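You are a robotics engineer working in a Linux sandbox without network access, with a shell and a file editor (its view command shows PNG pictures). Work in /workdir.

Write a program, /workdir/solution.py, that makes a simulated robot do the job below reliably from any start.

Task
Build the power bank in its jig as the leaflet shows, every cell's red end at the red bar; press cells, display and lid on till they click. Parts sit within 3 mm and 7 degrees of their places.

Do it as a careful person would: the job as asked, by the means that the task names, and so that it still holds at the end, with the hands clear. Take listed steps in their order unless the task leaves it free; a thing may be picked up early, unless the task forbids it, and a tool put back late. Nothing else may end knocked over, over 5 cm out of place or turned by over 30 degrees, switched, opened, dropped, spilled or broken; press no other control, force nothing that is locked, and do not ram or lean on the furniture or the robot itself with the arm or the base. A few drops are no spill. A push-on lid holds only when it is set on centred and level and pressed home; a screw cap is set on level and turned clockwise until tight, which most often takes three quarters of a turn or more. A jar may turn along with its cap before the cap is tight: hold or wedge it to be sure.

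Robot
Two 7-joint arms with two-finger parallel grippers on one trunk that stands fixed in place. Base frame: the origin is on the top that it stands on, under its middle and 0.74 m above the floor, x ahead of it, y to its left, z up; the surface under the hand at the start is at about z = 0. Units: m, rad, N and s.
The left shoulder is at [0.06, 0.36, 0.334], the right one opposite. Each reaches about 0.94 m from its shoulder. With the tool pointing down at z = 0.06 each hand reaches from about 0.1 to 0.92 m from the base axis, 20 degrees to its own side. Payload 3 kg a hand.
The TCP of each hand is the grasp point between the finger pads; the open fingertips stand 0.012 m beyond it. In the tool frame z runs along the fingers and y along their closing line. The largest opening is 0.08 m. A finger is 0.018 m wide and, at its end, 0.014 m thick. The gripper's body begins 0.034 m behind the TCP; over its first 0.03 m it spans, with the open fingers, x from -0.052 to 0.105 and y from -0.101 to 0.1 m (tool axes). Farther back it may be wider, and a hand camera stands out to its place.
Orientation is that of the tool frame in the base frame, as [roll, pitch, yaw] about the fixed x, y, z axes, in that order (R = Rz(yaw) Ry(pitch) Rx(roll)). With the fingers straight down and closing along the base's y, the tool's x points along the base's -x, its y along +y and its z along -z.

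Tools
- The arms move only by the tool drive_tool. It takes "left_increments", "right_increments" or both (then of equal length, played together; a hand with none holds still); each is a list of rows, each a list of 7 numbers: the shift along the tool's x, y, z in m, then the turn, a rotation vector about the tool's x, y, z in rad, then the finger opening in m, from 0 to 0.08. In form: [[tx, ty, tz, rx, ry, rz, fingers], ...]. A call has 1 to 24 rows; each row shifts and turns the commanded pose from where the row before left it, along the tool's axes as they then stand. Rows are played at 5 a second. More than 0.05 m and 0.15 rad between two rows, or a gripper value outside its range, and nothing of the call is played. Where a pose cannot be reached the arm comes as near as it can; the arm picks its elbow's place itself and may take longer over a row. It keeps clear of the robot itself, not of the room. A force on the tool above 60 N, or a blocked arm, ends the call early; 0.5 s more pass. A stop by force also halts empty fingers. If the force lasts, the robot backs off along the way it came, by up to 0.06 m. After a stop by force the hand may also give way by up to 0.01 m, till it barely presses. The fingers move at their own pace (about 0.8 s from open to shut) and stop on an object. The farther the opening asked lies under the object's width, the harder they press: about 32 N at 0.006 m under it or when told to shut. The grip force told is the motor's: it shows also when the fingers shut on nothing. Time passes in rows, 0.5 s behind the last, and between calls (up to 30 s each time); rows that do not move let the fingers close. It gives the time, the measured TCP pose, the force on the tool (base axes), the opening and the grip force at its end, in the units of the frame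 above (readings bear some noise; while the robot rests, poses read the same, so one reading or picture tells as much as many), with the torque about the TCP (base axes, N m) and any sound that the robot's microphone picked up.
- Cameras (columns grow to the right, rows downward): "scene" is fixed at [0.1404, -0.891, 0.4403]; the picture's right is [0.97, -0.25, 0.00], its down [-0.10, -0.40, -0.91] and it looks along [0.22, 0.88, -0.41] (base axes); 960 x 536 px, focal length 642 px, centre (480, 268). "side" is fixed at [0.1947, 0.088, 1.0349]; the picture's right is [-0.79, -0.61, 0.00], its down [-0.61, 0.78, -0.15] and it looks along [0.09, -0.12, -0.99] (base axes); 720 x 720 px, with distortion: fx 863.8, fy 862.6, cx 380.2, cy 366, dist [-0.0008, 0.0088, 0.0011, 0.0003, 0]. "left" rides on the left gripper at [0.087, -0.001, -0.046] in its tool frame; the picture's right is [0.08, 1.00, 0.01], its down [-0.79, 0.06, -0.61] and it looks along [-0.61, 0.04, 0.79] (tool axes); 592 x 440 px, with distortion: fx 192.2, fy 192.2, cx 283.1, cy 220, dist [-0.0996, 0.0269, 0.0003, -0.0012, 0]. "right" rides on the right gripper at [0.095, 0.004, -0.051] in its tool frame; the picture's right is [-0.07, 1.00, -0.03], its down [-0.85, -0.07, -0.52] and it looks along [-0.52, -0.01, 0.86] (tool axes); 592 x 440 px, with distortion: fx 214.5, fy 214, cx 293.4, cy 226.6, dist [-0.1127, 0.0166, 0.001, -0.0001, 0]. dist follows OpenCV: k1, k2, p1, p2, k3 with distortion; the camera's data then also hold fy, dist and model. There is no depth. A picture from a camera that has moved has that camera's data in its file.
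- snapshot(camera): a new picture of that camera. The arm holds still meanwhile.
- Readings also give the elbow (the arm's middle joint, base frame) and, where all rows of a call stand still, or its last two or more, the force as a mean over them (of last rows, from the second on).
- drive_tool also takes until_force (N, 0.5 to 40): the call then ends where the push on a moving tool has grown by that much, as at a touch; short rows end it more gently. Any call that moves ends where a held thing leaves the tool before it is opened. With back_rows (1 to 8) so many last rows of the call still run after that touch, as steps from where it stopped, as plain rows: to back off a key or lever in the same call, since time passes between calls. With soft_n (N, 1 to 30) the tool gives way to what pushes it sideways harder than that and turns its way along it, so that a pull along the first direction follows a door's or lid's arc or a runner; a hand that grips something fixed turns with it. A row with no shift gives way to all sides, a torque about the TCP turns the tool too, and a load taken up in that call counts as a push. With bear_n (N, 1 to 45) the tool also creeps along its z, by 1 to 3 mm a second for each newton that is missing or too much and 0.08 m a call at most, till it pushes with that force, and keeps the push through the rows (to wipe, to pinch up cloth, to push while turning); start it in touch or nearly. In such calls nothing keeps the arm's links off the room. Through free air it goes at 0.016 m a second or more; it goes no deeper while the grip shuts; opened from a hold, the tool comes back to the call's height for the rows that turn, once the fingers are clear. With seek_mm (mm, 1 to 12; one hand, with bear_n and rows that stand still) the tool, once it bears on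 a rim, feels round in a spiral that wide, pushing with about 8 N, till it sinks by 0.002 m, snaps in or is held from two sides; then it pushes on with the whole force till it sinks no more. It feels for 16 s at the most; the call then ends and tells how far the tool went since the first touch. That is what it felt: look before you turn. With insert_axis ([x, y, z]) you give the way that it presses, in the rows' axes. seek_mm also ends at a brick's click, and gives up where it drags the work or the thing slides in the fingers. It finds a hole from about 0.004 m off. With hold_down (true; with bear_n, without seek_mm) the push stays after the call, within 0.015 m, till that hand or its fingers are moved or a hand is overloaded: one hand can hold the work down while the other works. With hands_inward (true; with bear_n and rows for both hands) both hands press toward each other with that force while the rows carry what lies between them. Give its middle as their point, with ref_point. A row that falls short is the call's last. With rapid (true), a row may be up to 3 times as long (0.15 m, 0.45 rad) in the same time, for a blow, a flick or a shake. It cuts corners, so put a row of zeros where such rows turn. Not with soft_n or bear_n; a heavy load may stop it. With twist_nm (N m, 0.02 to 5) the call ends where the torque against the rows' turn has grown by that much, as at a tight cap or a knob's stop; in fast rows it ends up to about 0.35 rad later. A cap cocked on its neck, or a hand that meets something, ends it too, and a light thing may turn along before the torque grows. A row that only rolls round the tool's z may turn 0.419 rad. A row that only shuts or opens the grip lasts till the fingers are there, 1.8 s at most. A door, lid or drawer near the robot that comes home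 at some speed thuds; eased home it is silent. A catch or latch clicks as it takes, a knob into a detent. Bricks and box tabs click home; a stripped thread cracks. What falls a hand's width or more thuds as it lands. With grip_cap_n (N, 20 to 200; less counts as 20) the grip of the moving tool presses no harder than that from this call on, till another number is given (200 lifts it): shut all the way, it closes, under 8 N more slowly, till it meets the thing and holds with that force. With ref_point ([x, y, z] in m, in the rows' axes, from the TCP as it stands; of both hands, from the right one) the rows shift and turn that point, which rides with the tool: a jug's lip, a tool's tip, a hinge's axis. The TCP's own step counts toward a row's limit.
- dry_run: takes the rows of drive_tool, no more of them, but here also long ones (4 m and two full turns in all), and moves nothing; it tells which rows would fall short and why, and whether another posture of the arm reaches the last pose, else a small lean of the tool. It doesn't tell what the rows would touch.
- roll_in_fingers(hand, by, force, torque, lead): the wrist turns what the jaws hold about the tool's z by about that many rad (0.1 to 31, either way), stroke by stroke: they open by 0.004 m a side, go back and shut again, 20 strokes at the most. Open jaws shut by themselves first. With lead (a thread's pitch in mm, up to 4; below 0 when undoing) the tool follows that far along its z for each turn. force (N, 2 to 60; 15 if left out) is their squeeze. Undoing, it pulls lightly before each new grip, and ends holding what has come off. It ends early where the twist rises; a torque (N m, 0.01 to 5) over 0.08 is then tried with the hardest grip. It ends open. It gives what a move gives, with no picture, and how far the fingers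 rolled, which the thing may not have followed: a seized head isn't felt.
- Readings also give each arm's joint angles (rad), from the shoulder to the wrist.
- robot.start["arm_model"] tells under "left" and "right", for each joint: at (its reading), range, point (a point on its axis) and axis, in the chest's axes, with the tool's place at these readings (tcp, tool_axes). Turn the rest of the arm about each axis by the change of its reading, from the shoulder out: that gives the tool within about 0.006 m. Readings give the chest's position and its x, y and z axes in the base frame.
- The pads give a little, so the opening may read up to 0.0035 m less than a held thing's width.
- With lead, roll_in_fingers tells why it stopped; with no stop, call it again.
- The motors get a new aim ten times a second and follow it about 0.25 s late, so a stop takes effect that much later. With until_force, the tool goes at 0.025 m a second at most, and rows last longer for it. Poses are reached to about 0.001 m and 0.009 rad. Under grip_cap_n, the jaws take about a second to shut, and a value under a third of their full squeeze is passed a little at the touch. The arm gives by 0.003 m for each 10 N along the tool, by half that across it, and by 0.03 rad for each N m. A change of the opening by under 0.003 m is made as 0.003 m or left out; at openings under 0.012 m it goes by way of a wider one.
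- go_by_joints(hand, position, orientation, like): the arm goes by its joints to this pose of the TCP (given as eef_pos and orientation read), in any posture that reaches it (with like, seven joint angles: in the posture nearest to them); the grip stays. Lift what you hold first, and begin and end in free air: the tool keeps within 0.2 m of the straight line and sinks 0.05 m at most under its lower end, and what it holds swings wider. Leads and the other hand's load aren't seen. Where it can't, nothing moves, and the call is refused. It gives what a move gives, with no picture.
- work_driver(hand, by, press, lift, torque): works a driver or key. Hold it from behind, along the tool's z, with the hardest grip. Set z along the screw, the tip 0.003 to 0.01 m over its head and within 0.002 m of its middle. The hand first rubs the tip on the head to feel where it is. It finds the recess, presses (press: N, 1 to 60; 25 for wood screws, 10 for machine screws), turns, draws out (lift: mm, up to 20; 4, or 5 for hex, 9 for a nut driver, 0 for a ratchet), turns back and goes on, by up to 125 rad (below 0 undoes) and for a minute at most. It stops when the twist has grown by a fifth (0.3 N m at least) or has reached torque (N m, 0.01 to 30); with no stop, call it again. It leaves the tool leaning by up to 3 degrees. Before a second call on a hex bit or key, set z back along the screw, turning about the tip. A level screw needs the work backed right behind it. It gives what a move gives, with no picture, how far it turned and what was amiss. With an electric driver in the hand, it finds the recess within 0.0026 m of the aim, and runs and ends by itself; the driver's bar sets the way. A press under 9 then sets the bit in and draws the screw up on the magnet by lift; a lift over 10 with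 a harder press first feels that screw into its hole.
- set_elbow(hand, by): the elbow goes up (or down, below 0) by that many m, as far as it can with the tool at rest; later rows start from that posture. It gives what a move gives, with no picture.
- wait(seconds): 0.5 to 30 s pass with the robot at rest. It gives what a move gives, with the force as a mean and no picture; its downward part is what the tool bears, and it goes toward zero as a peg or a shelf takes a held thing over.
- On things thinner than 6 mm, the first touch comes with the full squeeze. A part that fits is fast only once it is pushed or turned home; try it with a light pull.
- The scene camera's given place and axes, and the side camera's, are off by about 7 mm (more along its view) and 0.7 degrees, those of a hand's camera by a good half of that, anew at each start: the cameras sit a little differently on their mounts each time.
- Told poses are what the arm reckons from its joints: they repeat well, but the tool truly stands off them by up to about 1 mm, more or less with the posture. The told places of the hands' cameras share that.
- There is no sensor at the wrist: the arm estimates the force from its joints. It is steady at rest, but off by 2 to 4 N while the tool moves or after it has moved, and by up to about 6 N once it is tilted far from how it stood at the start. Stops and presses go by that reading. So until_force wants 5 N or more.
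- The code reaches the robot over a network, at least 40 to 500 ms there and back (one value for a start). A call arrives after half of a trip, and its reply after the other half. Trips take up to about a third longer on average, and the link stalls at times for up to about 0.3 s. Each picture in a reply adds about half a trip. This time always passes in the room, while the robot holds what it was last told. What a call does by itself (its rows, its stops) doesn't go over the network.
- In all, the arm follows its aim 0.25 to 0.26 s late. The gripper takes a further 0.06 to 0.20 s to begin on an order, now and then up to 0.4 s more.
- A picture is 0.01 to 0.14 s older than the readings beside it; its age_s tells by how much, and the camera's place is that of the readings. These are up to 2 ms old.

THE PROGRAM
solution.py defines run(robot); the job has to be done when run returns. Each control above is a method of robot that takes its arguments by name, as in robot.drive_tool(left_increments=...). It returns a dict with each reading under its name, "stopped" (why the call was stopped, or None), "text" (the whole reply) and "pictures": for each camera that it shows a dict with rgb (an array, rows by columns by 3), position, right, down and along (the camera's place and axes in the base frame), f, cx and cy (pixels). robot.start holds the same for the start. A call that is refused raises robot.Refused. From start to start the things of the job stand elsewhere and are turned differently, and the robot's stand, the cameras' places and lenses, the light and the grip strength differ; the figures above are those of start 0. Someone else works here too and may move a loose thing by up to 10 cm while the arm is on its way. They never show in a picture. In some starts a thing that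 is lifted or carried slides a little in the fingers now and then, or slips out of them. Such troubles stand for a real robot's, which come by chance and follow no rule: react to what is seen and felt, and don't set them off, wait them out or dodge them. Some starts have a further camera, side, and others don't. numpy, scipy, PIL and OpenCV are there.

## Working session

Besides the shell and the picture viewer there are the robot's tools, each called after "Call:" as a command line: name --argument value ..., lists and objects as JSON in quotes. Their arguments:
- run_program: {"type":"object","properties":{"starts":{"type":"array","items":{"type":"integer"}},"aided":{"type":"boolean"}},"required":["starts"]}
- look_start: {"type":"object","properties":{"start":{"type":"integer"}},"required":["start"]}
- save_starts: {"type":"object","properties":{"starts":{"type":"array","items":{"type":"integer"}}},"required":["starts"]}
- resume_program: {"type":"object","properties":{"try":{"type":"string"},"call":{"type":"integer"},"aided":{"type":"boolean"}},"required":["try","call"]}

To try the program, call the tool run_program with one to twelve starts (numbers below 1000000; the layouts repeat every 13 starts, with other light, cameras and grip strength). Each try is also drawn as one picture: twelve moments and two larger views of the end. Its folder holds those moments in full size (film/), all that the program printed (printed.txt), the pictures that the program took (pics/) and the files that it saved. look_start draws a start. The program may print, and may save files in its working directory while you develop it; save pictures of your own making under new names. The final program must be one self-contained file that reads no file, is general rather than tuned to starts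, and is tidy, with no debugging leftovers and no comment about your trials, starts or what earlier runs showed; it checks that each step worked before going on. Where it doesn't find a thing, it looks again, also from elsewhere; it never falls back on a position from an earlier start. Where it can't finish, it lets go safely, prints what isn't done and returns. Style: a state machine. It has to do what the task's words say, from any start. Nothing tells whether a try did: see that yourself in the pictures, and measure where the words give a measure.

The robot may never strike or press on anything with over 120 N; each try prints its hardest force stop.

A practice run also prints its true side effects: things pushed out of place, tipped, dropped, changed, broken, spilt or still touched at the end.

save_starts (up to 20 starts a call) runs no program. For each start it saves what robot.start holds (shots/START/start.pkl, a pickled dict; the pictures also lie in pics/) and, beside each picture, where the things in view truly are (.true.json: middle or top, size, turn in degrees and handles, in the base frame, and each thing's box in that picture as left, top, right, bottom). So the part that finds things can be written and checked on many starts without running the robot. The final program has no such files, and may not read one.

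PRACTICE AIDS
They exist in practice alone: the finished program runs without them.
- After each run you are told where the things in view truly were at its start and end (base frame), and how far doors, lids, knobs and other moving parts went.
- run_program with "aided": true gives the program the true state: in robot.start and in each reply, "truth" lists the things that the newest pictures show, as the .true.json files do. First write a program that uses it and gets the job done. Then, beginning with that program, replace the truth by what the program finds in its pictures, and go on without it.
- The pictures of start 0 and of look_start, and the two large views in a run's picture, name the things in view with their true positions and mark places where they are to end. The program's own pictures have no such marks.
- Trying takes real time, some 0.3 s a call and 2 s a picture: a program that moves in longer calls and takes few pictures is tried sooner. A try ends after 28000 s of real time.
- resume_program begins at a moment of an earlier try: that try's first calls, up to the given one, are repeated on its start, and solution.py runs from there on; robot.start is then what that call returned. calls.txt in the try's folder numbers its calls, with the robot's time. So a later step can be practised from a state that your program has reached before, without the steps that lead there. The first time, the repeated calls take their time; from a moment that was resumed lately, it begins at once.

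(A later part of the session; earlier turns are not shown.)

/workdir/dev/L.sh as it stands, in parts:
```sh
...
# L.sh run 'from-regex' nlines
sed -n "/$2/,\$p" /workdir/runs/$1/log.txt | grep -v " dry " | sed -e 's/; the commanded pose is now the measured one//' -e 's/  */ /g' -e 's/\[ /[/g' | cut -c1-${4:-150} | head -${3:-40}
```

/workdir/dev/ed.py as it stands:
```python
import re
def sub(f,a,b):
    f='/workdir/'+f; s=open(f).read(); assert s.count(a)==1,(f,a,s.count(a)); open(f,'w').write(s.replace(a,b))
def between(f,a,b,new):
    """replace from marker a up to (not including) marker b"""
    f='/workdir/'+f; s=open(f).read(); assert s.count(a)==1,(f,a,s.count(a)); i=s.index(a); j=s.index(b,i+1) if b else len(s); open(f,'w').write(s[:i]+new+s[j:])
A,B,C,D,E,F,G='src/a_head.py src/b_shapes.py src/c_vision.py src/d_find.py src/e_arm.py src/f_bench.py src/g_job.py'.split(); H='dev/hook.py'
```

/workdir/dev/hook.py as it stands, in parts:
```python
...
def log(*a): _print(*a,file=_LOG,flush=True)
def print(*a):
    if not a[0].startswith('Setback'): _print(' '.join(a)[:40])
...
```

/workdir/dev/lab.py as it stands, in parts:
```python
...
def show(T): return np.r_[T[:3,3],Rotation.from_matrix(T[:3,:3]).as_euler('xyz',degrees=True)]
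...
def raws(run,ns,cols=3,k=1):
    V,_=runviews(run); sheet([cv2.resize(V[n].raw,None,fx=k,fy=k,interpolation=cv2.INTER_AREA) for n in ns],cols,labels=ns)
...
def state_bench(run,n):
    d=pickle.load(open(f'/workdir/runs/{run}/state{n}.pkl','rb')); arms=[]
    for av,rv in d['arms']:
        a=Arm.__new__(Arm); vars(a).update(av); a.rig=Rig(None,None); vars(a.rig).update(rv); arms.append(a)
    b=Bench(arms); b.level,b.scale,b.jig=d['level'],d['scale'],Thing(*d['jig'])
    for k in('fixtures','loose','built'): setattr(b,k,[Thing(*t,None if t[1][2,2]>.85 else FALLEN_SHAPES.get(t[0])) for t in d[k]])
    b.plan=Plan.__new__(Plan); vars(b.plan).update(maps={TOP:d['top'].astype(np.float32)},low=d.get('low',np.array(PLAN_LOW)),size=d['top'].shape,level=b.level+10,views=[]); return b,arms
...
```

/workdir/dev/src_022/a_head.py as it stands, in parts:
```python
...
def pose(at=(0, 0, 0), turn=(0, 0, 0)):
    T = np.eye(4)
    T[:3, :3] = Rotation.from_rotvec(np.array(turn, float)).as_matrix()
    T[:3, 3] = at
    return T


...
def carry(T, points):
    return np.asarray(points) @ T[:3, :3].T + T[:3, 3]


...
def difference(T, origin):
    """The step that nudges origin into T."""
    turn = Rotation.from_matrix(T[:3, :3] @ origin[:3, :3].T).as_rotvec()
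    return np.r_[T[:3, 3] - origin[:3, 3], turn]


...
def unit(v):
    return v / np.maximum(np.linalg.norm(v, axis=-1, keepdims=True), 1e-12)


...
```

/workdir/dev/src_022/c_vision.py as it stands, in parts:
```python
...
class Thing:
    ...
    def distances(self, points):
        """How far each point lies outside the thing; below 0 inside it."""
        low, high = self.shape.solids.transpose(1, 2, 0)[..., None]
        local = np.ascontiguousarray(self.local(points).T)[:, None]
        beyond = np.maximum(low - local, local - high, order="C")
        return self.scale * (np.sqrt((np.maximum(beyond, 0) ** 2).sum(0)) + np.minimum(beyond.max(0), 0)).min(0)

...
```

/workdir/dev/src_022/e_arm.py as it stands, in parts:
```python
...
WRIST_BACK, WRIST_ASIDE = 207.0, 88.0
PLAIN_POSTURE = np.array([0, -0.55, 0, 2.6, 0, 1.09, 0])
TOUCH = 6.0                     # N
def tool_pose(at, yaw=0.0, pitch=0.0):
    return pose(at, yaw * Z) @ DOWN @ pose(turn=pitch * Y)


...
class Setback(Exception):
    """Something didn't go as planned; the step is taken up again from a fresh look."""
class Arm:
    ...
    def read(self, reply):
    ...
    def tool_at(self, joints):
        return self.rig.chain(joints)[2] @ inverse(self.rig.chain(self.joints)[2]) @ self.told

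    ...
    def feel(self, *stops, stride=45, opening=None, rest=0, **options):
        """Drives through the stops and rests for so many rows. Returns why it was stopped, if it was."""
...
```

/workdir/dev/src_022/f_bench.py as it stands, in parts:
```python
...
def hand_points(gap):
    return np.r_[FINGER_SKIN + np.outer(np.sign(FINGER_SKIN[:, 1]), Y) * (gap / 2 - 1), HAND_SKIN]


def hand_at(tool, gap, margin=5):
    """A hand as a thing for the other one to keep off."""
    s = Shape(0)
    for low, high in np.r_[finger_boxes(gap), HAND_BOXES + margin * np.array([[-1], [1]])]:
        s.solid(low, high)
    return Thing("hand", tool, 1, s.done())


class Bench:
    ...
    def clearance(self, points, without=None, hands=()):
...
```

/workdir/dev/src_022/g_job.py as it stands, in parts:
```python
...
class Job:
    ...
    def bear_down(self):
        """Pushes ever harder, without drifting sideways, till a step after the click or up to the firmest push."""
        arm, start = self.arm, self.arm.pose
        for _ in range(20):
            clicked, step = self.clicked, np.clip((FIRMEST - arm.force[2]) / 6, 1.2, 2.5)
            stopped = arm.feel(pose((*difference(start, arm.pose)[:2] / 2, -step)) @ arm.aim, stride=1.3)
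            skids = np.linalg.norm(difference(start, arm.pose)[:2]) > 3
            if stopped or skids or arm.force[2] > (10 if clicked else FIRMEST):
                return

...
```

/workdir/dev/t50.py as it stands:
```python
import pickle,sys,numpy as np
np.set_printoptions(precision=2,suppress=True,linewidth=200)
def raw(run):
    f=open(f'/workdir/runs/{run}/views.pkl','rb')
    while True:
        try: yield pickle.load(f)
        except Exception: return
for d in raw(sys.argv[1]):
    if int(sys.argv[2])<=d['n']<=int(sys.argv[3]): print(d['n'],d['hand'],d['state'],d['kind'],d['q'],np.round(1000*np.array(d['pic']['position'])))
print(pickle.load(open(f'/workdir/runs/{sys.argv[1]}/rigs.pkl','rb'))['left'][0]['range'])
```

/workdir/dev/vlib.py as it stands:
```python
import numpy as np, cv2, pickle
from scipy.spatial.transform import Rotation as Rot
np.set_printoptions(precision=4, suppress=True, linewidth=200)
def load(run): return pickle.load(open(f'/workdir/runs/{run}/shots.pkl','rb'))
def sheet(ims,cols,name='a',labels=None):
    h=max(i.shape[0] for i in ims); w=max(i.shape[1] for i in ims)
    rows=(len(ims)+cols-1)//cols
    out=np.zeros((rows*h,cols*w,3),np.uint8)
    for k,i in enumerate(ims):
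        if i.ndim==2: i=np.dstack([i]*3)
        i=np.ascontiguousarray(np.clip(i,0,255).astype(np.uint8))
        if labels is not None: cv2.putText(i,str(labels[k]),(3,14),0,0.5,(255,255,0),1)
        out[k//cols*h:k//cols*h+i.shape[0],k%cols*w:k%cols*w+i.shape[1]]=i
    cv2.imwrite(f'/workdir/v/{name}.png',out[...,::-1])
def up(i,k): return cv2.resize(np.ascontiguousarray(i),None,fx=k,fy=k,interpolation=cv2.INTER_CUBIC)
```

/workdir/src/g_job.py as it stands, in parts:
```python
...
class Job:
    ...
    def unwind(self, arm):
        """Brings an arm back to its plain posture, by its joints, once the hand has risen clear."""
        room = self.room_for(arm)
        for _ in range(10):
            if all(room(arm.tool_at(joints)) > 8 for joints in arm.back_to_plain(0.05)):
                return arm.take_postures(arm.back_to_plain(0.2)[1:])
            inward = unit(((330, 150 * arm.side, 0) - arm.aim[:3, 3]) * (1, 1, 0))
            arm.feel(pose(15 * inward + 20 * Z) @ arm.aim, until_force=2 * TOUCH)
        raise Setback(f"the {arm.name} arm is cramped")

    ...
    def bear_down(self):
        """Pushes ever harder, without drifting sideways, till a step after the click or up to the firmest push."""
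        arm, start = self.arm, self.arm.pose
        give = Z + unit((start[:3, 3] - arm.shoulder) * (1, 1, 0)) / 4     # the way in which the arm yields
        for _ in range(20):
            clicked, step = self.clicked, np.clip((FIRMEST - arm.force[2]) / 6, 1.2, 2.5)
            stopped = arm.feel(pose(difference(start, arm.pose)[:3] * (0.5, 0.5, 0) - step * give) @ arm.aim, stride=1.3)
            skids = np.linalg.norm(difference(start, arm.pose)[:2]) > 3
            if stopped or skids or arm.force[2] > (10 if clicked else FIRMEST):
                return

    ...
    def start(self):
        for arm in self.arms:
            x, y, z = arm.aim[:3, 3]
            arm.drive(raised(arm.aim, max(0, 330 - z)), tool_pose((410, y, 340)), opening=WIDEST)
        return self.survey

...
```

```bash
cd /workdir && python - <<'E'
exec(open('dev/ed.py').read())
sub(G,'''        arm, start = self.arm, self.arm.pose
''','''        arm, start = self.arm, self.arm.pose
        give = Z + unit((start[:3, 3] - arm.shoulder) * (1, 1, 0)) / 4     # the way in which the arm yields
''')
sub(G,"pose((*difference(start, arm.pose)[:2] / 2, -step)) @ arm.aim","pose(difference(start, arm.pose)[:3] * (0.5, 0.5, 0) - step * give) @ arm.aim")
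E
f(){ sed -e 's/; the commanded pose is now the measured one//' -e 's/(1 is at the shoulder)//' -e 's/  */ /g' -e 's/\[ /[/g' | cut -c1-${1:-170}; }
sed -n '/== step 0/,/== step 1/p' runs/022_start74/log.txt | f | head -34; grep -B16 -A3 "cramped" runs/022_start77/log.txt | f; cd dev; python t50.py 022_start74 120 160 | head -n -1
```

```text
== step 0 shell call 118 t 303 cpu 42 mb 275
 sight [124, 127] [-0.11 0.38 0.57 -0. 0. -0.01] [0.99 0.99] foot 0.68
 sight [124, 127, 131] [-0.06 0. -0.48 0. -0. 0.02] [0.95 0.99 0.74] foot 0.20
 home 1 [-0.07 0.43 0.04 1.8 1.3 -0.34]
 approach left grip 25 at -13 cost 2.3 drop 0.0 [159. 1. 15.] [-0.04 0.2 -2.94] [0.02 -0.2 0.08]
 [133] feel [-0.01 0.54 0.46] z 15.86 F [0.3 0.7 -0.9] gap 28.50
 grasp gap-width -1.13 hold [-2.64 -12.71 -18.36 -11.38 0. -90. ]
 [139] heard: thud / stopped in row 10 (left hand): the held thing left the tool
 !! bring [139] the left arm was stopped: stopped in row 10 (left hand): the held thing left the tool
 recover -> check
 [142] feel [-0.27 0.23 -0.16] z 251.96 F [0.9 -0.6 0.3] gap 27.90
 [143] feel [0. 0.46 -0.27] z 271.86 F [-1.3 -1. 0.4] gap 27.90
 [144] feel [0.17 0.58 0.22] z 292.36 F [-1. 0.7 0.2] gap 27.90
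 [145] feel [0.15 0.21 -0.39] z 311.76 F [-0.5 -0.4 1.7] gap 27.90
 [146] feel [-0.58 0.53 -0.21] z 331.96 F [-1.4 -1.1 0.1] gap 27.90
 [147] feel [-0.2 0.15 -0.42] z 351.76 F [1.2 -0.3 -1.4] gap 27.90
 [148] feel [-0.02 0.37 0.17] z 372.36 F [0.2 -1.6 0.5] gap 27.90
 [149] feel [-0.33 0.49 -0.25] z 391.96 F [0.2 1.8 1.4] gap 27.90
 [150] feel [-0.09 1.02 -0.35] z 411.85 F [0.1 -0.4 0.8] gap 27.90
 [151] feel [-0.56 0.79 -0.36] z 431.85 F [1.6 -0.8 -0.1] gap 27.90
 !! check [151] the left arm is cramped
 [154] feel [-0.25 0.08 -0.93] z 471.35 F [-1.2 0.3 0.9] gap 27.90
 [155] feel [-0.82 0.76 -0.42] z 491.85 F [-0.5 0.8 1.3] gap 27.90
 [156] feel [-0.64 -0.08 -0.62] z 511.65 F [0.9 -0.6 -0.4] gap 27.90
 [157] feel [-0.48 0.39 -0.55] z 531.74 F [-0.4 -0.4 1.9] gap 27.90
 [158] feel [-0.96 0.47 -0.39] z 551.94 F [-0.4 -0.8 0.8] gap 27.90
 [159] unwind from [-1.53 0.75 2.54 2.2 -0.47 1.65 1.12]
 recover -> next_step
== step 0 shell call 173 t 370 cpu 43 mb 275
 [176] feel [-0.66 0.6 0.2 ] z 400.23 F [-0.9 -1.2 -0.1] gap 80.10
 [177] feel [-0.57 1.09 -0.11] z 419.91 F [-1.9 -0.4 -0.8] gap 80.10
 [178] feel [-0.28 0.89 -0.13] z 439.89 F [-0.7 -1.2 -1. ] gap 80.10
 [179] unwind from [-2.21 0.94 2.36 2.47 -0.48 1.6 -1.08]
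 !! make_room [194] the shell lies where no hand gets at it
 [538] feel [0.74 0.86 2.3 ] z 37.45 F [1.2 -2.4 8.6] gap 22.40
 [539] feel [0.69 1.11 4.5 ] z 37.15 F [-0.5 -3.5 19.8] gap 22.40
 [541] unwind from [-1.03 -0.38 2.04 2.7 0.88 0.42 -1.36]
 base [556, 559] [-0.04 0.08 0.01] 0.93 [-0.12 -0.03 -0.11] 0.75
 verdict True [0.49 0.07] felt True share 0.70
== step 9 cell call 559 t 857 cpu 78 mb 278
 [562] feel [0.06 0.16 -0.61] z 399.35 F [-0.4 0.2 0.1] gap 67.30
 [563] feel [-0.21 -0.43 -0.3 ] z 419.66 F [0.2 0.7 -1.8] gap 67.30
 [564] feel [0.02 -0.03 0.11] z 440.07 F [0.1 1.2 -1.8] gap 67.30
 [565] feel [0.24 0.08 0.22] z 460.18 F [1.3 1. -2.9] gap 67.30
 [566] feel [0.27 -0.12 -0.37] z 479.58 F [0.1 2. -0.5] gap 67.30
 [567] feel [0.09 0.29 -0.07] z 499.89 F [0.5 1.1 -2.4] gap 67.30
 [568] feel [0.32 0.19 0.74] z 520.70 F [-0.4 2.4 -2.2] gap 67.30
 [569] feel [0.24 0.5 0.55] z 540.51 F [0.6 1.1 0.7] gap 67.30
 [570] feel [0.37 0.1 0.15] z 560.12 F [-0.5 2.4 -0.4] gap 67.30
 [571] feel [-0.11 0.2 0.06] z 580.02 F [0.1 1.6 -2.9] gap 67.30
 !! next_step [571] the left arm is cramped
 [574] feel [0.23 0.3 -0.13] z 619.83 F [-0.7 3. -1. ] gap 67.30
 [575] feel [0.35 0.6 0.58] z 640.54 F [-0.3 1.4 -1.2] gap 67.30
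 [576] feel [0.07 0.4 -0.01] z 659.95 F [-1.7 2.4 -0.2] gap 67.30
124 left approach shell [-0.9  -0.6   2.15  2.38  0.58  0.93 -0.57] [212.  45. 142.]
127 left approach shell [-1.07 -0.49  2.57  2.25  0.04  0.8  -0.65] [170. -55. 142.]
131 left approach shell [ 0.17  0.48  0.82  2.71 -0.74  0.24 -1.26] [255.  19.  66.]
135 left grasp shell [ 0.32  0.53  0.67  2.67 -0.83  0.18 -1.19] [251.  18.  44.]
```

```bash
cd /workdir/dev && sed -n '/^def leaflet_shape/,/^def jig_shape/p' ../src/b_shapes.py; cat > t57.py <<'E'
exec(open('lab.py').read())
b,arms=state_bench('022_start74',173); a=arms[1]
for q in ([-2.21,0.94,2.36,2.47,-0.48,1.6,-1.08],[-2.3,0.7,2.4,2.6,-0.4,1.2,-1.08]):
  for p in np.linspace(q,PLAIN_POSTURE,10):
    T=a.tool_at(p); pts=carry(T,hand_points(80)); print(p,show(T),[(t.kind,round(t.distances(pts).min())) for t in b.fixtures if t.distances(pts).min()<60])
E
python t57.py
```

```text
def leaflet_shape():
    """The origin is the middle of the sheet's lower edge, and y runs up the sheet."""
    s = Shape(8.0)
    x, y, _ = LEAFLET
    s.solid((-x, 0, -4), (x, y, 0))
    s.solid((-0.6 * x, 0, -150), (0.6 * x, y, 0))
    s.patch((-x, 0, 0), (x, y, 0), WHITE)
    return s.done()


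def trunk_shape():
    """The post between the arms, in base axes."""
    s = Shape(0)
    s.post(58, 12)
    s.post(53, 80)
    s.solid((-110, -30, 80), (102, 30, 128))
    s.solid((-200, -25, 128), (45, 25, 300))
    return s.done()


def foot_shape():
    s = Shape(0)
    s.post(82, 60, 8)
    s.post(76, 300, 8)
    return s.done()


def neighbours_shape():
    """The wall and the work places next door. The origin is where the row of leaflets meets the bench's right end."""
    s = Shape(0)
    s.solid((-1500, 180, 0), (900, 900, 1200))
    for x, y, height in ((0, -900, 100), (0, -160, 180), (0, -115, 300), (120, -900, 300)):
        s.solid((x, y, 0), (900, 400, height))
    s.solid((-1500, -340, 0), (-WORK_PLACE - 20, 0, 30))
    s.solid((-1500, -25, 0), (-WORK_PLACE - 80, 400, 300))
    return s.done()


def jig_shape():
[-2.21  0.94  2.36  2.47 -0.48  1.6  -1.08] [ 383.55  384.73  379.39 -169.71    2.86   91.43] []
[-1.96  0.77  2.1   2.48 -0.43  1.54 -0.96] [ 386.79  343.65  295.82 -155.59    1.23   95.22] []
[-1.72  0.61  1.84  2.5  -0.37  1.49 -0.84] [ 371.61  321.84  225.38 -145.2    -6.72  100.13] [('neighbours', 57)]
[-1.47  0.44  1.57  2.51 -0.32  1.43 -0.72] [ 353.46  322.33  174.93 -140.9   -18.52  106.02] [('neighbours', 48)]
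[-1.23  0.28  1.31  2.53 -0.27  1.37 -0.6 ] [ 344.99  339.22  148.82 -144.47  -30.63  115.24] [('neighbours', 45)]
[-0.98  0.11  1.05  2.54 -0.21  1.32 -0.48] [ 351.96  361.51  148.62 -156.89  -38.39  130.58] [('neighbours', 41)]
[-0.74 -0.05  0.79  2.56 -0.16  1.26 -0.36] [ 372.24  378.17  172.93 -173.56  -37.3   149.39] [('neighbours', 41)]
[-0.49 -0.22  0.52  2.57 -0.11  1.2  -0.24] [398.   382.62 217.33 175.27 -27.5  164.01] [('neighbours', 37)]
[-0.25 -0.38  0.26  2.59 -0.05  1.15 -0.12] [419.97 374.84 274.73 173.37 -13.46 173.05] [('neighbours', 44)]
[ 0.   -0.55  0.    2.6   0.    1.09  0.  ] [ 432.2   360.25  335.97 -179.99    0.11  180.  ] []
[-2.3   0.7   2.4   2.6  -0.4   1.2  -1.08] [ 419.35  336.99  312.74 -174.86    3.04   94.64] []
[-2.04  0.56  2.13  2.6  -0.36  1.19 -0.96] [ 405.76  317.21  240.19 -162.33    0.81  100.97] []
[-1.79  0.42  1.87  2.6  -0.31  1.18 -0.84] [ 384.63  313.99  182.43 -153.91   -7.19  107.58] []
[-1.53  0.28  1.6   2.6  -0.27  1.16 -0.72] [ 367.12  327.14  145.35 -151.56  -17.94  114.88] [('neighbours', 60)]
[-1.28  0.14  1.33  2.6  -0.22  1.15 -0.6 ] [ 361.52  349.9   132.22 -156.24  -27.82  124.94] [('neighbours', 54)]
[-1.02  0.01  1.07  2.6  -0.18  1.14 -0.48] [ 370.08  372.38  143.26 -167.21  -32.88  138.94] [('neighbours', 47)]
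[-0.77 -0.13  0.8   2.6  -0.13  1.13 -0.36] [ 388.78  385.93  175.64 -179.57  -30.52  153.95] [('neighbours', 33)]
[-0.51 -0.27  0.53  2.6  -0.09  1.11 -0.24] [409.8  386.61 223.78 173.03 -21.79 165.56] [('neighbours', 32)]
[-0.26 -0.41  0.27  2.6  -0.04  1.1  -0.12] [425.54 376.19 280.11 172.99 -10.29 173.49] [('neighbours', 46)]
[ 0.   -0.55  0.    2.6   0.    1.09  0.  ] [ 432.2   360.25  335.97 -179.99    0.11  180.  ] []
```

```bash
cd /workdir/dev && cat > t57.py <<'E'
exec(open('lab.py').read())
import re,collections
P={'old':np.array([0,-.55,0,2.6,0,1.09,0]),'in':np.array([.3,-.7,0,2.7,0,1.14,.3])}
DET=[np.array([a,0,0,b,0,0,0]) for a,b in ((0,0),(0,-.25),(.4,-.25),(-.3,-.25),(.3,.2))]
N=collections.Counter()
for run in sorted(glob.glob('/workdir/runs/022_*')):
    r=run.split('/')[-1]; n=min(int(f.split('state')[-1][:-4]) for f in glob.glob(run+'/state*')); b,arms=state_bench(r,n)
    Q=[np.array(m.split(),float) for m in re.findall(r'unwind from \[(.*)\]',open(run+'/log.txt').read())]
    for a in arms:
      other=hand_at(tool_pose((370,-460*a.side,380),a.side*np.pi/2),80)
      for q in Q:
        if b.clearance(carry(a.tool_at(q),hand_points(80)))<8: continue
        for k,p in P.items():
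            t=np.linspace(0,1,25)[:,None]
            N[k,next((i for i,d in enumerate(DET) if all(b.clearance(carry(a.tool_at(x),hand_points(80)),None,[other])>8 for x in q+t*(p-q)+d*np.sin(np.pi*t))),9)]+=1
    print(r,len(Q),end='; ')
print(sorted(N.items()),show(a.tool_at(P['in'])))
E
python t57.py
```

```text
022_start65 8; 022_start66 11; 022_start68 7; 022_start69 5; 022_start71 16; 022_start72 6; 022_start73 6; 022_start74 9; 022_start75 12; 022_start76 7; 022_start77 12; [(('in', 0), 191), (('in', 1), 2), (('in', 9), 1), (('old', 0), 183), (('old', 1), 5), (('old', 2), 5), (('old', 9), 1)] [ 376.34  262.45  337.44 -179.99    0.03  179.96]
```

```bash
cd /workdir && python - <<'E'
exec(open('dev/ed.py').read())
sub(E,'np.array([0, -0.55, 0, 2.6, 0, 1.09, 0])','np.array([0.3, -0.7, 0, 2.7, 0, 1.14, 0])')
between(G,'            inward = unit(((330','        raise Setback(f"the {arm.name} arm is cramped','''            arm.feel(pose(25 * unit((330, 200 * arm.side, 450) - arm.aim[:3, 3])) @ arm.aim, until_force=2 * TOUCH)
''')
E
cat > dev/F.sh <<'E'
#!/bin/bash
sed -e 's/; the commanded pose is now the measured one//' -e 's/(1 is at the shoulder)//' -e 's/hand would fall short//' -e 's/another posture of the arm reaches the last pose/OTHER/' -e 's/  */ /g' -e 's/\[ /[/g' | cut -c1-${1:-170}
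E
chmod +x dev/F.sh
sed -n '/== step 13/,/== step 14/p' runs/022_start74/log.txt | dev/F.sh | head -34; grep -B7 -A6 "!! approach" runs/022_start75/log.txt | dev/F.sh 200;  sed -n '/== step 12/,/== step 13/p' runs/022_start73/log.txt | dev/F.sh | head -24
```

```text
== step 13 reflector call 809 t 1245 cpu 113 mb 275
 make_room -> approach
 sight [813, 816] [-0.77 0.1 -0.51 -0. -0. 2.87] [0.89 0.87] foot -0.00
 sight [813, 816, 819] [0.07 0.01 -0. 0. 0. 0.02] [0.85 0.87 0.96] foot -0.00
 home 1 [-0.11 0.39 -0.04 0.53 0.69 -0.22]
 approach right grip 15 at 0 cost 11.7 drop 0.0 [387. -336. 15.] [0. 0. 1.31] [0. -0. -0.79]
 [821] feel [-0.31 0.6 -0.23] z 14.43 F [-1. -1.1 1.4] gap 48.30
 grasp gap-width -1.57 hold [-0.44 0. -17.86 0. -0.03 -0. ]
 [825] feel [-0.12 0.21 0.57] z 51.27 F [-1.4 -0.5 -0.5] gap 12.90
 [826] feel [0.1 0.26 -0.28] z 70.42 F [-0.6 0.3 -1. ] gap 12.90
 [827] unwind from [-0.4 -0.04 0.48 2.89 -0.19 0.31 -0.82]
 !! bring [832] the right hand has no clear way
 recover -> bring
 [835] unwind from [-0. -0.56 0. 2.58 0. 1.12 -0. ]
 !! bring [836] the right hand has no clear way
 recover -> bring
 [839] unwind from [-0. -0.56 0. 2.58 0. 1.12 -0. ]
 !! bring [840] the right hand has no clear way
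 recover -> bring
 bring hold change [1.07 -0.01 0. -0. -0. 0. ]
 [848] feel [0.19 -0.4 1.95] z 14.60 F [1.1 0.4 -0.1] gap 12.90
 lay_aside -> next_step
== step 13 reflector call 850 t 1297 cpu 125 mb 275
 sight [855, 858] [-0.56 -0.02 0.04 0.11 -0.16 -2.84] [0.83 0.85] foot -0.00
 sight [855, 858, 861] [0. 0.09 -0. -0. 0. -0.02] [0.87 0.85 0.96] foot -0.00
 home 1 [-0.15 -0.68 0.67 -4.1 0.93 -3.67]
 approach right grip 15 at 0 cost 0.3 drop 0.9 [394. -76. 15.] [-0. -0. 1.83] [-0. -0. 1.64]
 [863] feel [0.05 -0.07 -0.21] z 14.44 F [-0.7 -0.3 0.7] gap 18.90
 grasp gap-width -1.87 hold [0.18 -0. -17.26 -0. -0.23 0. ]
 bring hold change [-0.04 -0.02 -0. 0. -0. 0. ]
 home 1 [0.13 -0.01 -0.47 -3.03 1.79 -0.41]
 [871] feel [-0.47 0.29 0.88] z 33.81 F [-0.9 0.9 -0.2] gap 12.60
 base [876, 879] [-0.03 -0.26 -0.31] 0.45 [-0.5 -0.7 -0.35] 0.71
 verdict True [0.39 -0.32] felt True share 0.98
 [750] feel [1.42 2. 8.1 ] z 34.06 F [3.1 1.3 21.7] gap 0.00
 [751] feel [1.77 2.55 10.4 ] z 33.86 F [2.3 -1.1 32.9] gap 0.00
 base [755, 758] [-0.03 -0.21 -0.04] 0.44 [-0.03 -0.34 0.18] 0.75
 verdict True [0.05 0.16] felt True share 0.98
== step 13 reflector call 758 t 1308 cpu 79 mb 302
 [762] dry left : row 1, 2, 3 (row 1: the arm would meet the robot's body; short by 0.018 m and 0.105 rad; OTHER)
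 [765] left hand out of reach, approached as far as the arm can: row 1 (row 1: joint 1 at its end ; short by 0.023 m and 0.122 rad)
 !! approach [765] the left arm was stopped: out of reach
 [768] unwind from [2.5 -0.33 -2.02 2.74 -0.38 0.04 -3.18]
 recover -> next_step
== step 13 reflector call 785 t 1331 cpu 80 mb 302
 sight [789, 792] [-0.18 0.37 0.01 -0. -0. -0.05] [0.76 0.61] foot -0.00
 sight [789, 792, 796] [0.33 -0.02 0.08 0. 0. -0.72] [0.72 0.8 0.96] foot 0.08
 home 2 [-0.19 0.6 -0.02 -3.06 -0.4 5.55]
--
 [822] dry left : row 6, 7 (row 6: the arm would meet the other arm; short by 0.26 m and 0.052 rad; no clear posture reaches the last pose from here; it does with the tool turned by [-0.14, 
 [823] dry left : row 6, 7 (row 6: the arm would meet the robot's body; short by 0.021 m and 0.0 rad; no clear posture reaches the last pose from here; it does with the tool turned by [-0.14
 [824] dry left : row 6, 7 (row 6: the arm would meet the robot's body; short by 0.025 m and 0.0 rad; no clear posture reaches the last pose from here; it does with the tool turned by [-0.14
 [825] dry left : row 6 (row 6: the arm would meet the other arm; short by 0.211 m and 0.052 rad; no clear posture reaches the last pose from here; it does with the tool turned by [-0.035, -
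 [826] dry left : row 6 (row 6: the arm would meet the robot's body; short by 0.021 m and 0.0 rad; no clear posture reaches the last pose from here; it does with the tool turned by [-0.035, 
 [827] dry left : row 6 (row 6: the arm would meet the robot's body; short by 0.023 m and 0.0 rad; no clear posture reaches the last pose from here; it does with the tool turned by [-0.035, 
 [830] left hand out of reach, approached as far as the arm can: row 20 (row 20: the arm would meet the robot's body; short by 0.006 m and 0.122 rad)
 !! approach [830] the left arm was stopped: out of reach
 [833] unwind from [2.59 -0.41 -0.96 2.34 -0.74 0.91 -1.52]
 recover -> next_step
== step 14 button call 847 t 1402 cpu 83 mb 302
 [848] dry left : row 2, 3, 4, 5 (row 2: the arm would meet the robot's body; short by 0.011 m and 0.07 rad; OTHER)
 [849] dry left : row 4, 5, 6 (row 4: the arm would meet the robot's body; short by 0.036 m and 0.0 rad; OTHER)
 [850] dry left : row 4, 5, 6 (row 4: the arm would meet the robot's body; short by 0.036 m and 0.0 rad; OTHER)
== step 12 display call 627 t 1071 cpu 65 mb 270
 search_widely -> make_room
 make_room -> approach
 sight [677, 680] [-0.27 0.15 -0.25 0. 0. 0.04] [0.75 0.75] foot 2.42
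 sight [677, 680, 683] [0.13 -0.07 -0.15 0. 0. -0.03] [0.74 0.71 0.41] foot 2.28
 home 2 [0.38 -0.5 0.39 -2.08 2.31 -0.11]
 approach right grip 14 at 0 cost 4.3 drop 0.0 [260. -412. 28.] [0.29 0.19 2.14] [0.35 -0.04 1.44]
 [686] feel [0.2 0.17 -0.19] z 27.94 F [-1.2 -1.7 0.8] gap 26.60
 grasp gap-width -0.23 hold [-9.42 -0. -28.73 0. -20.1 -180. ]
 [692] TRUTH off [0.02 -0.74 -0.88] tilt 2
 bring hold change [0.24 -0.11 -0. 0. 0. -0.3 ]
 [694] feel [0.86 0.74 1.87] z 25.81 F [0.5 -2.5 5.9] gap 13.90
 lay_aside -> next_step
== step 12 display call 696 t 1154 cpu 67 mb 270
 [697] feel [0.06 0.34 -0.83] z 65.20 F [1.2 -0.8 -1.3] gap 18.00
 [698] unwind from [-1.06 -0.96 1.7 2.53 1.65 1.08 -1.87]
 stray display [712] within 190: [225.95 -355.45 5.78] tilt 0 share 0.99 TRUE [226. -356. 5.] 0 11s
 stray display [724] within 25: None None TRUE [226. -356. 5.] 0 2s
 stray display [712] within 190: None None TRUE [226. -356. 5.] 0 10s
 search -> search_widely
 stray display [736] within inf: [529.34 -171.17 15.32] tilt 58 share 0.50 TRUE [226. -356. 5.] 0 19s
 stray display [782] within 25: None None TRUE [226. -356. 5.] 0 1s
 stray display [736] within inf: None None TRUE [226. -356. 5.] 0 19s
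 !! search_widely [791] no display is in sight
```

```bash
cd /workdir && cat src/d_find.py
```

```text
# ---------------------------------------------------------------------------------- finding things

PLAN_LOW, PLAN_HIGH, GRAIN = (10, -700), (760, 700), 1.6
SURE = 0.45     # the agreement at which a thing counts as seen


def ramp(value, start, end):
    return np.clip((value - start) / (end - start), 0, 1)


def colour_maps(rgb):
    """How well each pixel passes for each colour, from 0 to 1. TOP is the bench top's colour."""
    hue, strength, light = cv2.split(cv2.cvtColor(np.maximum(rgb, 0).astype(np.float32), cv2.COLOR_RGB2HSV))

    def hued(start, end, soft):
        return ramp(np.abs((hue - (start + end) / 2 + 180) % 360 - 180), (end - start) / 2 + soft, (end - start) / 2)

    return {WHITE: ramp(strength, 0.32, 0.2) * ramp(light, 65, 100),
            BLACK: ramp(light, 115, 30),
            RED: hued(-15, 26, 8) * ramp(strength, 0.4, 0.55) * ramp(light, 40, 60),
            BLUE: hued(198, 235, 10) * ramp(strength, 0.3, 0.45),
            YELLOW: hued(35, 58, 6) * ramp(strength, 0.45, 0.65),
            WOOD: hued(12, 50, 10) * ramp(strength, 0.15, 0.25) * ramp(strength, 0.6, 0.5),
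            TOP: hued(115, 185, 10) * ramp(strength, 0.12, 0.22) * ramp(light, 30, 50)}


class Plan:
    """The bench from straight above, put together from pictures, as a map for each colour."""

    def __init__(self, views, level):
        self.views, self.level = views, level
        eyes = np.array([view.eye for view in views])
        reaches = 1.6 * (eyes[:, 2:] - level)
        self.low = np.maximum((eyes[:, :2] - reaches).min(0), PLAN_LOW)
        self.size = np.int32((np.minimum((eyes[:, :2] + reaches).max(0), PLAN_HIGH) - self.low) / GRAIN)
        total, green, weight = (np.zeros((*self.size, *depth), np.float32) for depth in ((3,), (), ()))
        for view, reach in zip(views, reaches):
            low, high = self.index(view.eye[:2] - reach), self.index(view.eye[:2] + reach)
            for row in range(low[0], high[0], 64):
                strip = np.s_[row:min(row + 64, high[0] + 1), low[1]:high[1] + 1]
                places = self.places(np.dstack(np.mgrid[strip]))
                pixels, seen = view.project(places)
                steep = (seen & ~view.covered(places)) * unit(view.eye - places)[..., 2] ** 16
                colours = view.colours(pixels) * steep[..., None]
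                total[strip] += colours
                green[strip] += colours @ view.rig.green
                weight[strip] += steep
        rgb = total / np.maximum(weight, 1e-30)[..., None]
        self.maps = colour_maps(rgb)
        self.maps[GREEN] = self.maps[TOP] * np.sqrt(ramp(green / (total[..., 1] + 1e-30), 0.03, 0.4))
        light = rgb.max(-1)
        around = cv2.morphologyEx(light, cv2.MORPH_CLOSE, np.ones((15, 15)))
        self.maps[BLACK] = ramp(light / (around + 1), 0.85, 0.6) * (weight > 0)

    def index(self, at):
        cell = np.rint((at - self.low) / GRAIN).astype(np.int32)
        return tuple(np.clip(cell[..., k], 0, self.size[k] - 1) for k in range(2))

    def places(self, cells):
        return np.insert(self.low + GRAIN * cells, 2, self.level, axis=-1)

    def bare_spots(self, stride):
        return self.places(stride * np.argwhere(self.maps[TOP][::stride, ::stride] > 0.5))

    def matches(self, pattern, scale, yaws, least=0.35):
        """Places and turns, best first, where the maps look like a pattern."""
        colour, _, points = pattern[0]
        centre = points.mean(0)
        size = np.abs(points - centre).max(0)
        stride = 3 if size.max() > 80 else 2 if size.max() > 20 else 1
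        near = cv2.blur(self.maps[colour], (2 * int(size.prod() ** 0.5 / GRAIN) + 1,) * 2)[::stride, ::stride] > 0.15
        cells, steps = stride * np.argwhere(near), np.array([self.size[1], 1])
        spots, starts, best, turn = self.places(cells), cells @ steps, np.zeros(len(cells)), np.zeros(len(cells))
        for yaw in yaws:
            axes, score = scale / GRAIN * pose(turn=yaw * Z)[:2, :2], np.zeros(len(cells))
            for colour, weight, points in pattern:
                offsets = np.rint((points - centre) @ axes.T).astype(int) @ steps
                score += weight * self.maps[colour].take(offsets[:, None] + starts, mode="clip").mean(0)
            turn[score > best], best = yaw, np.maximum(score, best)
        while len(best) and best.max() > least:
            i = best.argmax()
            at = pose(spots[i], turn[i] * Z)
            yield carry(at, np.r_[-scale * centre, 0]), turn[i], best[i]
            best[(np.abs((spots - spots[i]) @ at[:3, :2]) < np.maximum(9, 0.6 * size)).all(1)] = -1

    def erase(self, corners, colours=range(TOP)):
        outline = cv2.convexHull(np.rint((corners[:, :2] - self.low) / GRAIN).astype(np.int32)[:, ::-1].copy())
        for colour in colours:
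            cv2.fillConvexPoly(self.maps[colour], outline, 0)


def area(x, y, at=(0, 0)):
    """Points that fill a rectangle of these half sizes."""
    spans = [np.linspace(-half, half, int(np.clip(half / 2 + 1.6, 1, 9))) for half in (x, y)]
    return np.array(list(itertools.product(*spans))) + at


def border(x, y, beyond=0):
    """Points along the sides of a rectangle of these half sizes, or so far beyond them."""
    return np.array([point for side in (1, -1) for s in np.linspace(-0.9, 0.9, 5)
                     for point in ((side * (x + beyond), s * y), (s * x, side * (y + beyond)))])


def circle(radius):
    turns = np.arange(12) * np.pi / 6
    return radius * np.c_[np.cos(turns), np.sin(turns)]


def patch_of(colour, x, y, inset):
    inner = max(x - inset, 0), max(y - inset, 0)
    return [(colour, 1, border(*inner)), (colour, -1, border(*inner, 2 * inset))]


def turns(stop, step):
    return np.radians(np.arange(0, stop, step))


# What each thing looks like in a plan, as (colour, weight, points), and the turns that are tried.
PATTERNS = {
    "leaflet": ([(WHITE, 0.6, area(195, 0, (0, 7))), (WHITE, -0.6, area(195, 0, (0, -9)))]
                + [(WHITE, weight, area(0, 15, (side * x, 30))) for side in (1, -1)
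                   for weight, x in ((0.2, 203), (-0.2, 240))], turns(80, 2) - np.radians(130)),
    "jig": (patch_of(WOOD, *JIG_PLATE[:2], 6)
            + [(BLACK, 0.25, area(4, 1, (x, y))) for x in (-86, 86) for y in (-41.5, 41.5)], turns(180, 3)),
    "lid": (patch_of(BLUE, *LID[:2], 6) + [(BLUE, -0.4, area(30, 0))], turns(180, 4)),
    "shell": (patch_of(WHITE, *SHELL[:2], 5), turns(180, 4)),
    "board": ([(BLUE, 0.7, area(8, 20, (-9, 2))), (WHITE, 0.3, area(3, 10, (12, -9))), (BLUE, -1, border(25, 31))],
              turns(360, 8)),
    "strap": (patch_of(RED, *STRAP[:2], 4), turns(180, 4)),
    "cell": ([(RED, 0.5, area(5, 1, (0, 27))), (RED, -0.4, border(10, 5, 5) + (0, 27)), (TOP, 0.15, area(4, 22, (0, -6))),
              (GREEN, 0.45, area(4, 22, (0, -6))), (GREEN, -0.4, border(13, 37))], turns(360, 5)),
    "red bar": (patch_of(RED, *BAR[:2], 5), turns(180, 2)),
    "black bar": (patch_of(BLACK, *BAR[:2], 5), turns(180, 2)),
    "port plate": (patch_of(BLACK, *PLATE[:2], 5) + [(TOP, -0.4, area(0, PLATE[1] - 5))], turns(180, 4)),
    "display": ([(BLACK, 0.3, area(3, 8)), (WHITE, -0.5, area(3, 8)), (WHITE, 0.7, border(6.6, 12.5)),
                 (WHITE, -0.7, border(6.6, 12.5, 5))], turns(180, 9)),
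    "reflector": ([(WHITE, 1, circle(4)), (WHITE, -1, circle(11)), (BLUE, -0.3, circle(11))], turns(1, 1)),
    "button": ([(RED, 1, circle(2.5)), (RED, -1, circle(9)), (WHITE, -0.3, circle(9))], turns(1, 1)),
}
TWO_WAYS = ("jig", "lid", "shell", "red bar", "black bar", "port plate")    # a plan doesn't tell their ends apart
HALF_TURN = pose(turn=np.pi * Z)


def likeness(thing, views, others=()):
    """From -1 to 1: how well the colours at the thing's marks bear out which way round it is."""
    marks, votes = thing.shape.marks, []
    points = thing.place(marks[:, :3])
    for view in views if len(marks) else ():
        pixels, shows = view.project(points)
        shows &= (dot(marks[:, 3:6], unit(thing.local(view.eye) - marks[:, :3])) > 0.3) & ~view.behind_gripper(points)
        for other in thing.besides(others) if shows.any() else ():
            shows &= ~other.hides(points, view.eye, 0.3)
        maps = colour_maps(view.colours(pixels[None]))
        votes += [marks[i, 7] * (2 * maps[marks[i, 6]][0, i] - 1) for i in np.flatnonzero(shows)]
    return sum(votes) / (len(votes) + 1)


def nearest_views(views, at, count=8):
    showing = [view for view in views if view.project(at)[1] and not view.behind_gripper(at[None])[0]]
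    return sorted(showing, key=lambda view: np.linalg.norm(view.eye - at))[:count]


def levelled(thing):
    """The thing's pose without a turn that doesn't show or a tilt that is too slight to be real."""
    axes = thing.pose[:3, :3]
    if thing.kind == "cell":
        across = unit(np.cross(axes[:, 1], Z))
        axes = np.c_[across, axes[:, 1], np.cross(across, axes[:, 1])]
    elif thing.kind in ("button", "reflector") and abs(axes[2, 2]) < 0.85:
        across = unit(np.cross(axes[:, 2], Z))
        axes = np.c_[np.cross(across, axes[:, 2]), across, axes[:, 2]]
    up = axes[2].copy()
    size, top = thing.shape.size, np.abs(up).argmax()
    up[(np.abs(up) * np.hypot(size, size[top]) < 3.6) & (np.arange(3) != top)] = 0
    axes = pose(turn=turn_between(axes @ up, Z))[:3, :3] @ axes
    return pose(thing.middle, Rotation.from_matrix(axes).as_rotvec()) @ pose(-thing.scale * thing.shape.middle)


def best_fit(guesses, views, others=(), tilt=0.1):
    """Fits rough guesses of one thing to the pictures. Returns the best one and its agreement."""
    rated = []
    for thing in guesses:
        near = nearest_views(views, thing.middle)
        if near:
            reaches = (8, 5, 3, 1.5, 1.5) if thing.radius > 90 else (3, 2, 1.5, 1.5)
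            if thing.radius <= 90:
                slide(thing, near[:6], lattice((6, 4), (6, 4), (6, 3), (0, 0), (0, 0), (0, 0)), others)
            fit(thing, near, stiffness((6, 6, 6), (tilt, tilt, 0.1)), others=others, reaches=reaches)
            share = agreement(thing, near, others)[0]
            rated.append((share + 0.5 * likeness(thing, views, others), share, thing))
    _, share, thing = max(rated, key=lambda entry: entry[0], default=(0, 0, guesses[0]))
    return thing, share


def sightings(kind, plan, scales, level, others=(), tries=6):
    """The things of a kind that the plan suggests, each with its agreement, best first."""
    pattern, yaws = PATTERNS[kind]
    found = []
    for at, yaw, score in itertools.islice(plan.matches(pattern, np.mean(scales), yaws), tries):
        ways = (np.eye(4), HALF_TURN) if kind in TWO_WAYS else (np.eye(4),)
        guesses = [Thing(kind, pose((*at[:2], level - SHAPES[kind].low[2]), yaw * Z) @ way, scale)
                   for scale in scales for way in ways]
        thing, share = best_fit(guesses, plan.views, others, tilt=0.005 if kind == "jig" else 0.15)
        found.append((share + score, thing, share))
    apart = []
    for _, thing, share in sorted(found, key=lambda entry: -entry[0]):
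        if all(np.linalg.norm(thing.middle - other.middle) > 12 for other, _ in apart):
            apart.append((thing, share))
    return apart


# Quarter turns from upright to the other ways in which a part can lie or lean, as far as their outlines differ.
FALLS = {"red bar": (X, -X, X / 3, -X / 3), "black bar": (X, -X, X / 3, -X / 3), "port plate": (Y, Y / 3, -Y / 3),
         "display": (2 * X, X, Y), "reflector": (X,), "button": (X,), "strap": (Y / 5,), "cell": (X / 4, -X / 4)}


def pattern_of(thing):
    """What a thing that lies at the origin looks like in a plan, and the turns to try."""
    point, _, out, colour = thing.shape.seen_from(thing.local(1e4 * Z))
    point, out = thing.place(point)[:, :2], unit(out @ thing.pose[:2, :3].T)
    return ([(own, sign * np.mean(colour == own), (point + by * out)[colour == own][::1 + len(point) // 35])
             for own in np.unique(colour) for sign, by in ((1, -1.5), (-1, 4))], turns(360, min(280 / thing.radius, 20)))


def evidence(thing, views, others=()):
    """The length of edge that the thing explains in a picture, beyond what chance would."""
    share, count = agreement(thing, views, others)
    return (share - 0.35 + 0.3 * min(likeness(thing, views, others), 0)) * count * thing.shape.usual_spacing / max(len(views), 1)


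def right_way_round(thing, views, others=(), tilt=1e-4):
    """Of the thing and its half turns, which have the same outline, the one that explains the most."""
    ways = [thing] + [thing.turned(np.pi * axis) for axis in ((X, Y, Z) if thing.fallen else (Z,))]
    for way in ways:
        fit(way, views, stiffness((2, 2, 2), (tilt, tilt, 0.1)), others=others, reaches=(2, 1.5, 1.5))
    return max(ways, key=lambda way: evidence(way, views, others) * (1.03 if way is thing else 1))


def guesses_at(last, plans, within, count=4):
    """Rough places of a lost part on each of its faces, by plans at several heights."""
    yield last
    for fall in (0 * X, *FALLS.get(last.kind, ())):
        rest = pose(turn=fall * np.pi / 2) @ pose(-last.scale * last.shape.middle)
        model = Thing(last.kind, rest, last.scale, FALLEN_SHAPES.get(last.kind))
        pattern, yaws = pattern_of(model) if np.abs(fall).max() > 0.5 else PATTERNS[last.kind]
        matches = [match for plan in plans for match in itertools.islice(plan.matches(pattern, last.scale, yaws, 0.15), 60)]
        taken = []
        for at, yaw, _ in sorted(matches, key=lambda match: -match[2]):
            apart = all(np.linalg.norm((at - old) * (1, 1, 0.4)) > 10 for old in taken)
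            if apart and len(taken) < count and np.linalg.norm((at - last.middle)[:2]) < within:
                taken.append(at)
                for way in (0, np.pi):
                    placed = pose(at - model.corners()[:, 2].max() / 2 * Z, (yaw + way) * Z) @ rest
                    for shape in {model.shape, model.shape if fall.any() else SHAPES[last.kind]}:
                        yield Thing(last.kind, placed, last.scale, shape)


def strays(last, plans, within, others=()):
    """Where and how a lost part may lie now. A bar that shows only its back is taken to have kept its heading."""
    for guess, tilt in itertools.product(guesses_at(last, plans, within), (1e-4, 0.2)):
        thing, views = guess.at(guess.pose), nearest_views(plans[0].views, guess.middle, 5)
        if tilt > 0.1:
            shake(thing, views, others)
        else:
            slide(thing, views, lattice((4.5, 3), (4.5, 3), (8, 4), (0, 0), (0, 0), (2 / thing.radius, 1)), others)
        fit(thing, views, stiffness((4, 4, 4), (tilt, tilt, 0.2)), others=others, reaches=(3, 2, 1.5))
        if len(views) > 1 and agreement(thing, views, others)[0] > 0.3:
            slide_lengthwise(thing, views, others)
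            if "bar" in last.kind and thing.pose[:3, 0] @ last.pose[:3, 0] < 0:
                thing = thing.turned(np.pi * (Z if thing.pose[2, 2] > 0.7 else Y))
            yield right_way_round(thing, views, others, tilt)
```

```bash
cd /workdir/dev && python t50.py 022_start73 709 735 | head -n -1; python - <<'E'
exec(open('lab.py').read())
raws('022_start73',[721,724,727,730,733],3,.7)
E
```

```text
712 right search lid [ 0.01  0.01  0.    2.69 -0.28  0.81 -0.3 ] [ 334. -410.  196.]
715 right search lid [ 0.14 -0.15  0.12  2.89 -0.13  0.79 -0.17] [ 259. -336.  196.]
718 right search lid [ 0.28 -0.19  0.23  2.93  0.03  0.8  -0.07] [ 222. -276.  196.]
721 right search lid [-0.16 -0.16 -0.09  2.91 -0.45  0.74 -0.4 ] [ 259. -486.  196.]
724 right search lid [ 0.11  0.08  0.05  2.97 -0.37  0.18 -0.29] [ 280. -355.  111.]
727 right search lid [ 0.28  0.08  0.24  2.98 -0.26  0.18 -0.04] [ 234. -262.  111.]
730 right search lid [ 0.35  0.1   0.31  2.96 -0.23  0.2   0.07] [ 218. -224.  110.]
733 right search lid [ 0.23  0.09  0.24  2.96 -0.29  0.19 -0.07] [ 250. -274.  111.]
```

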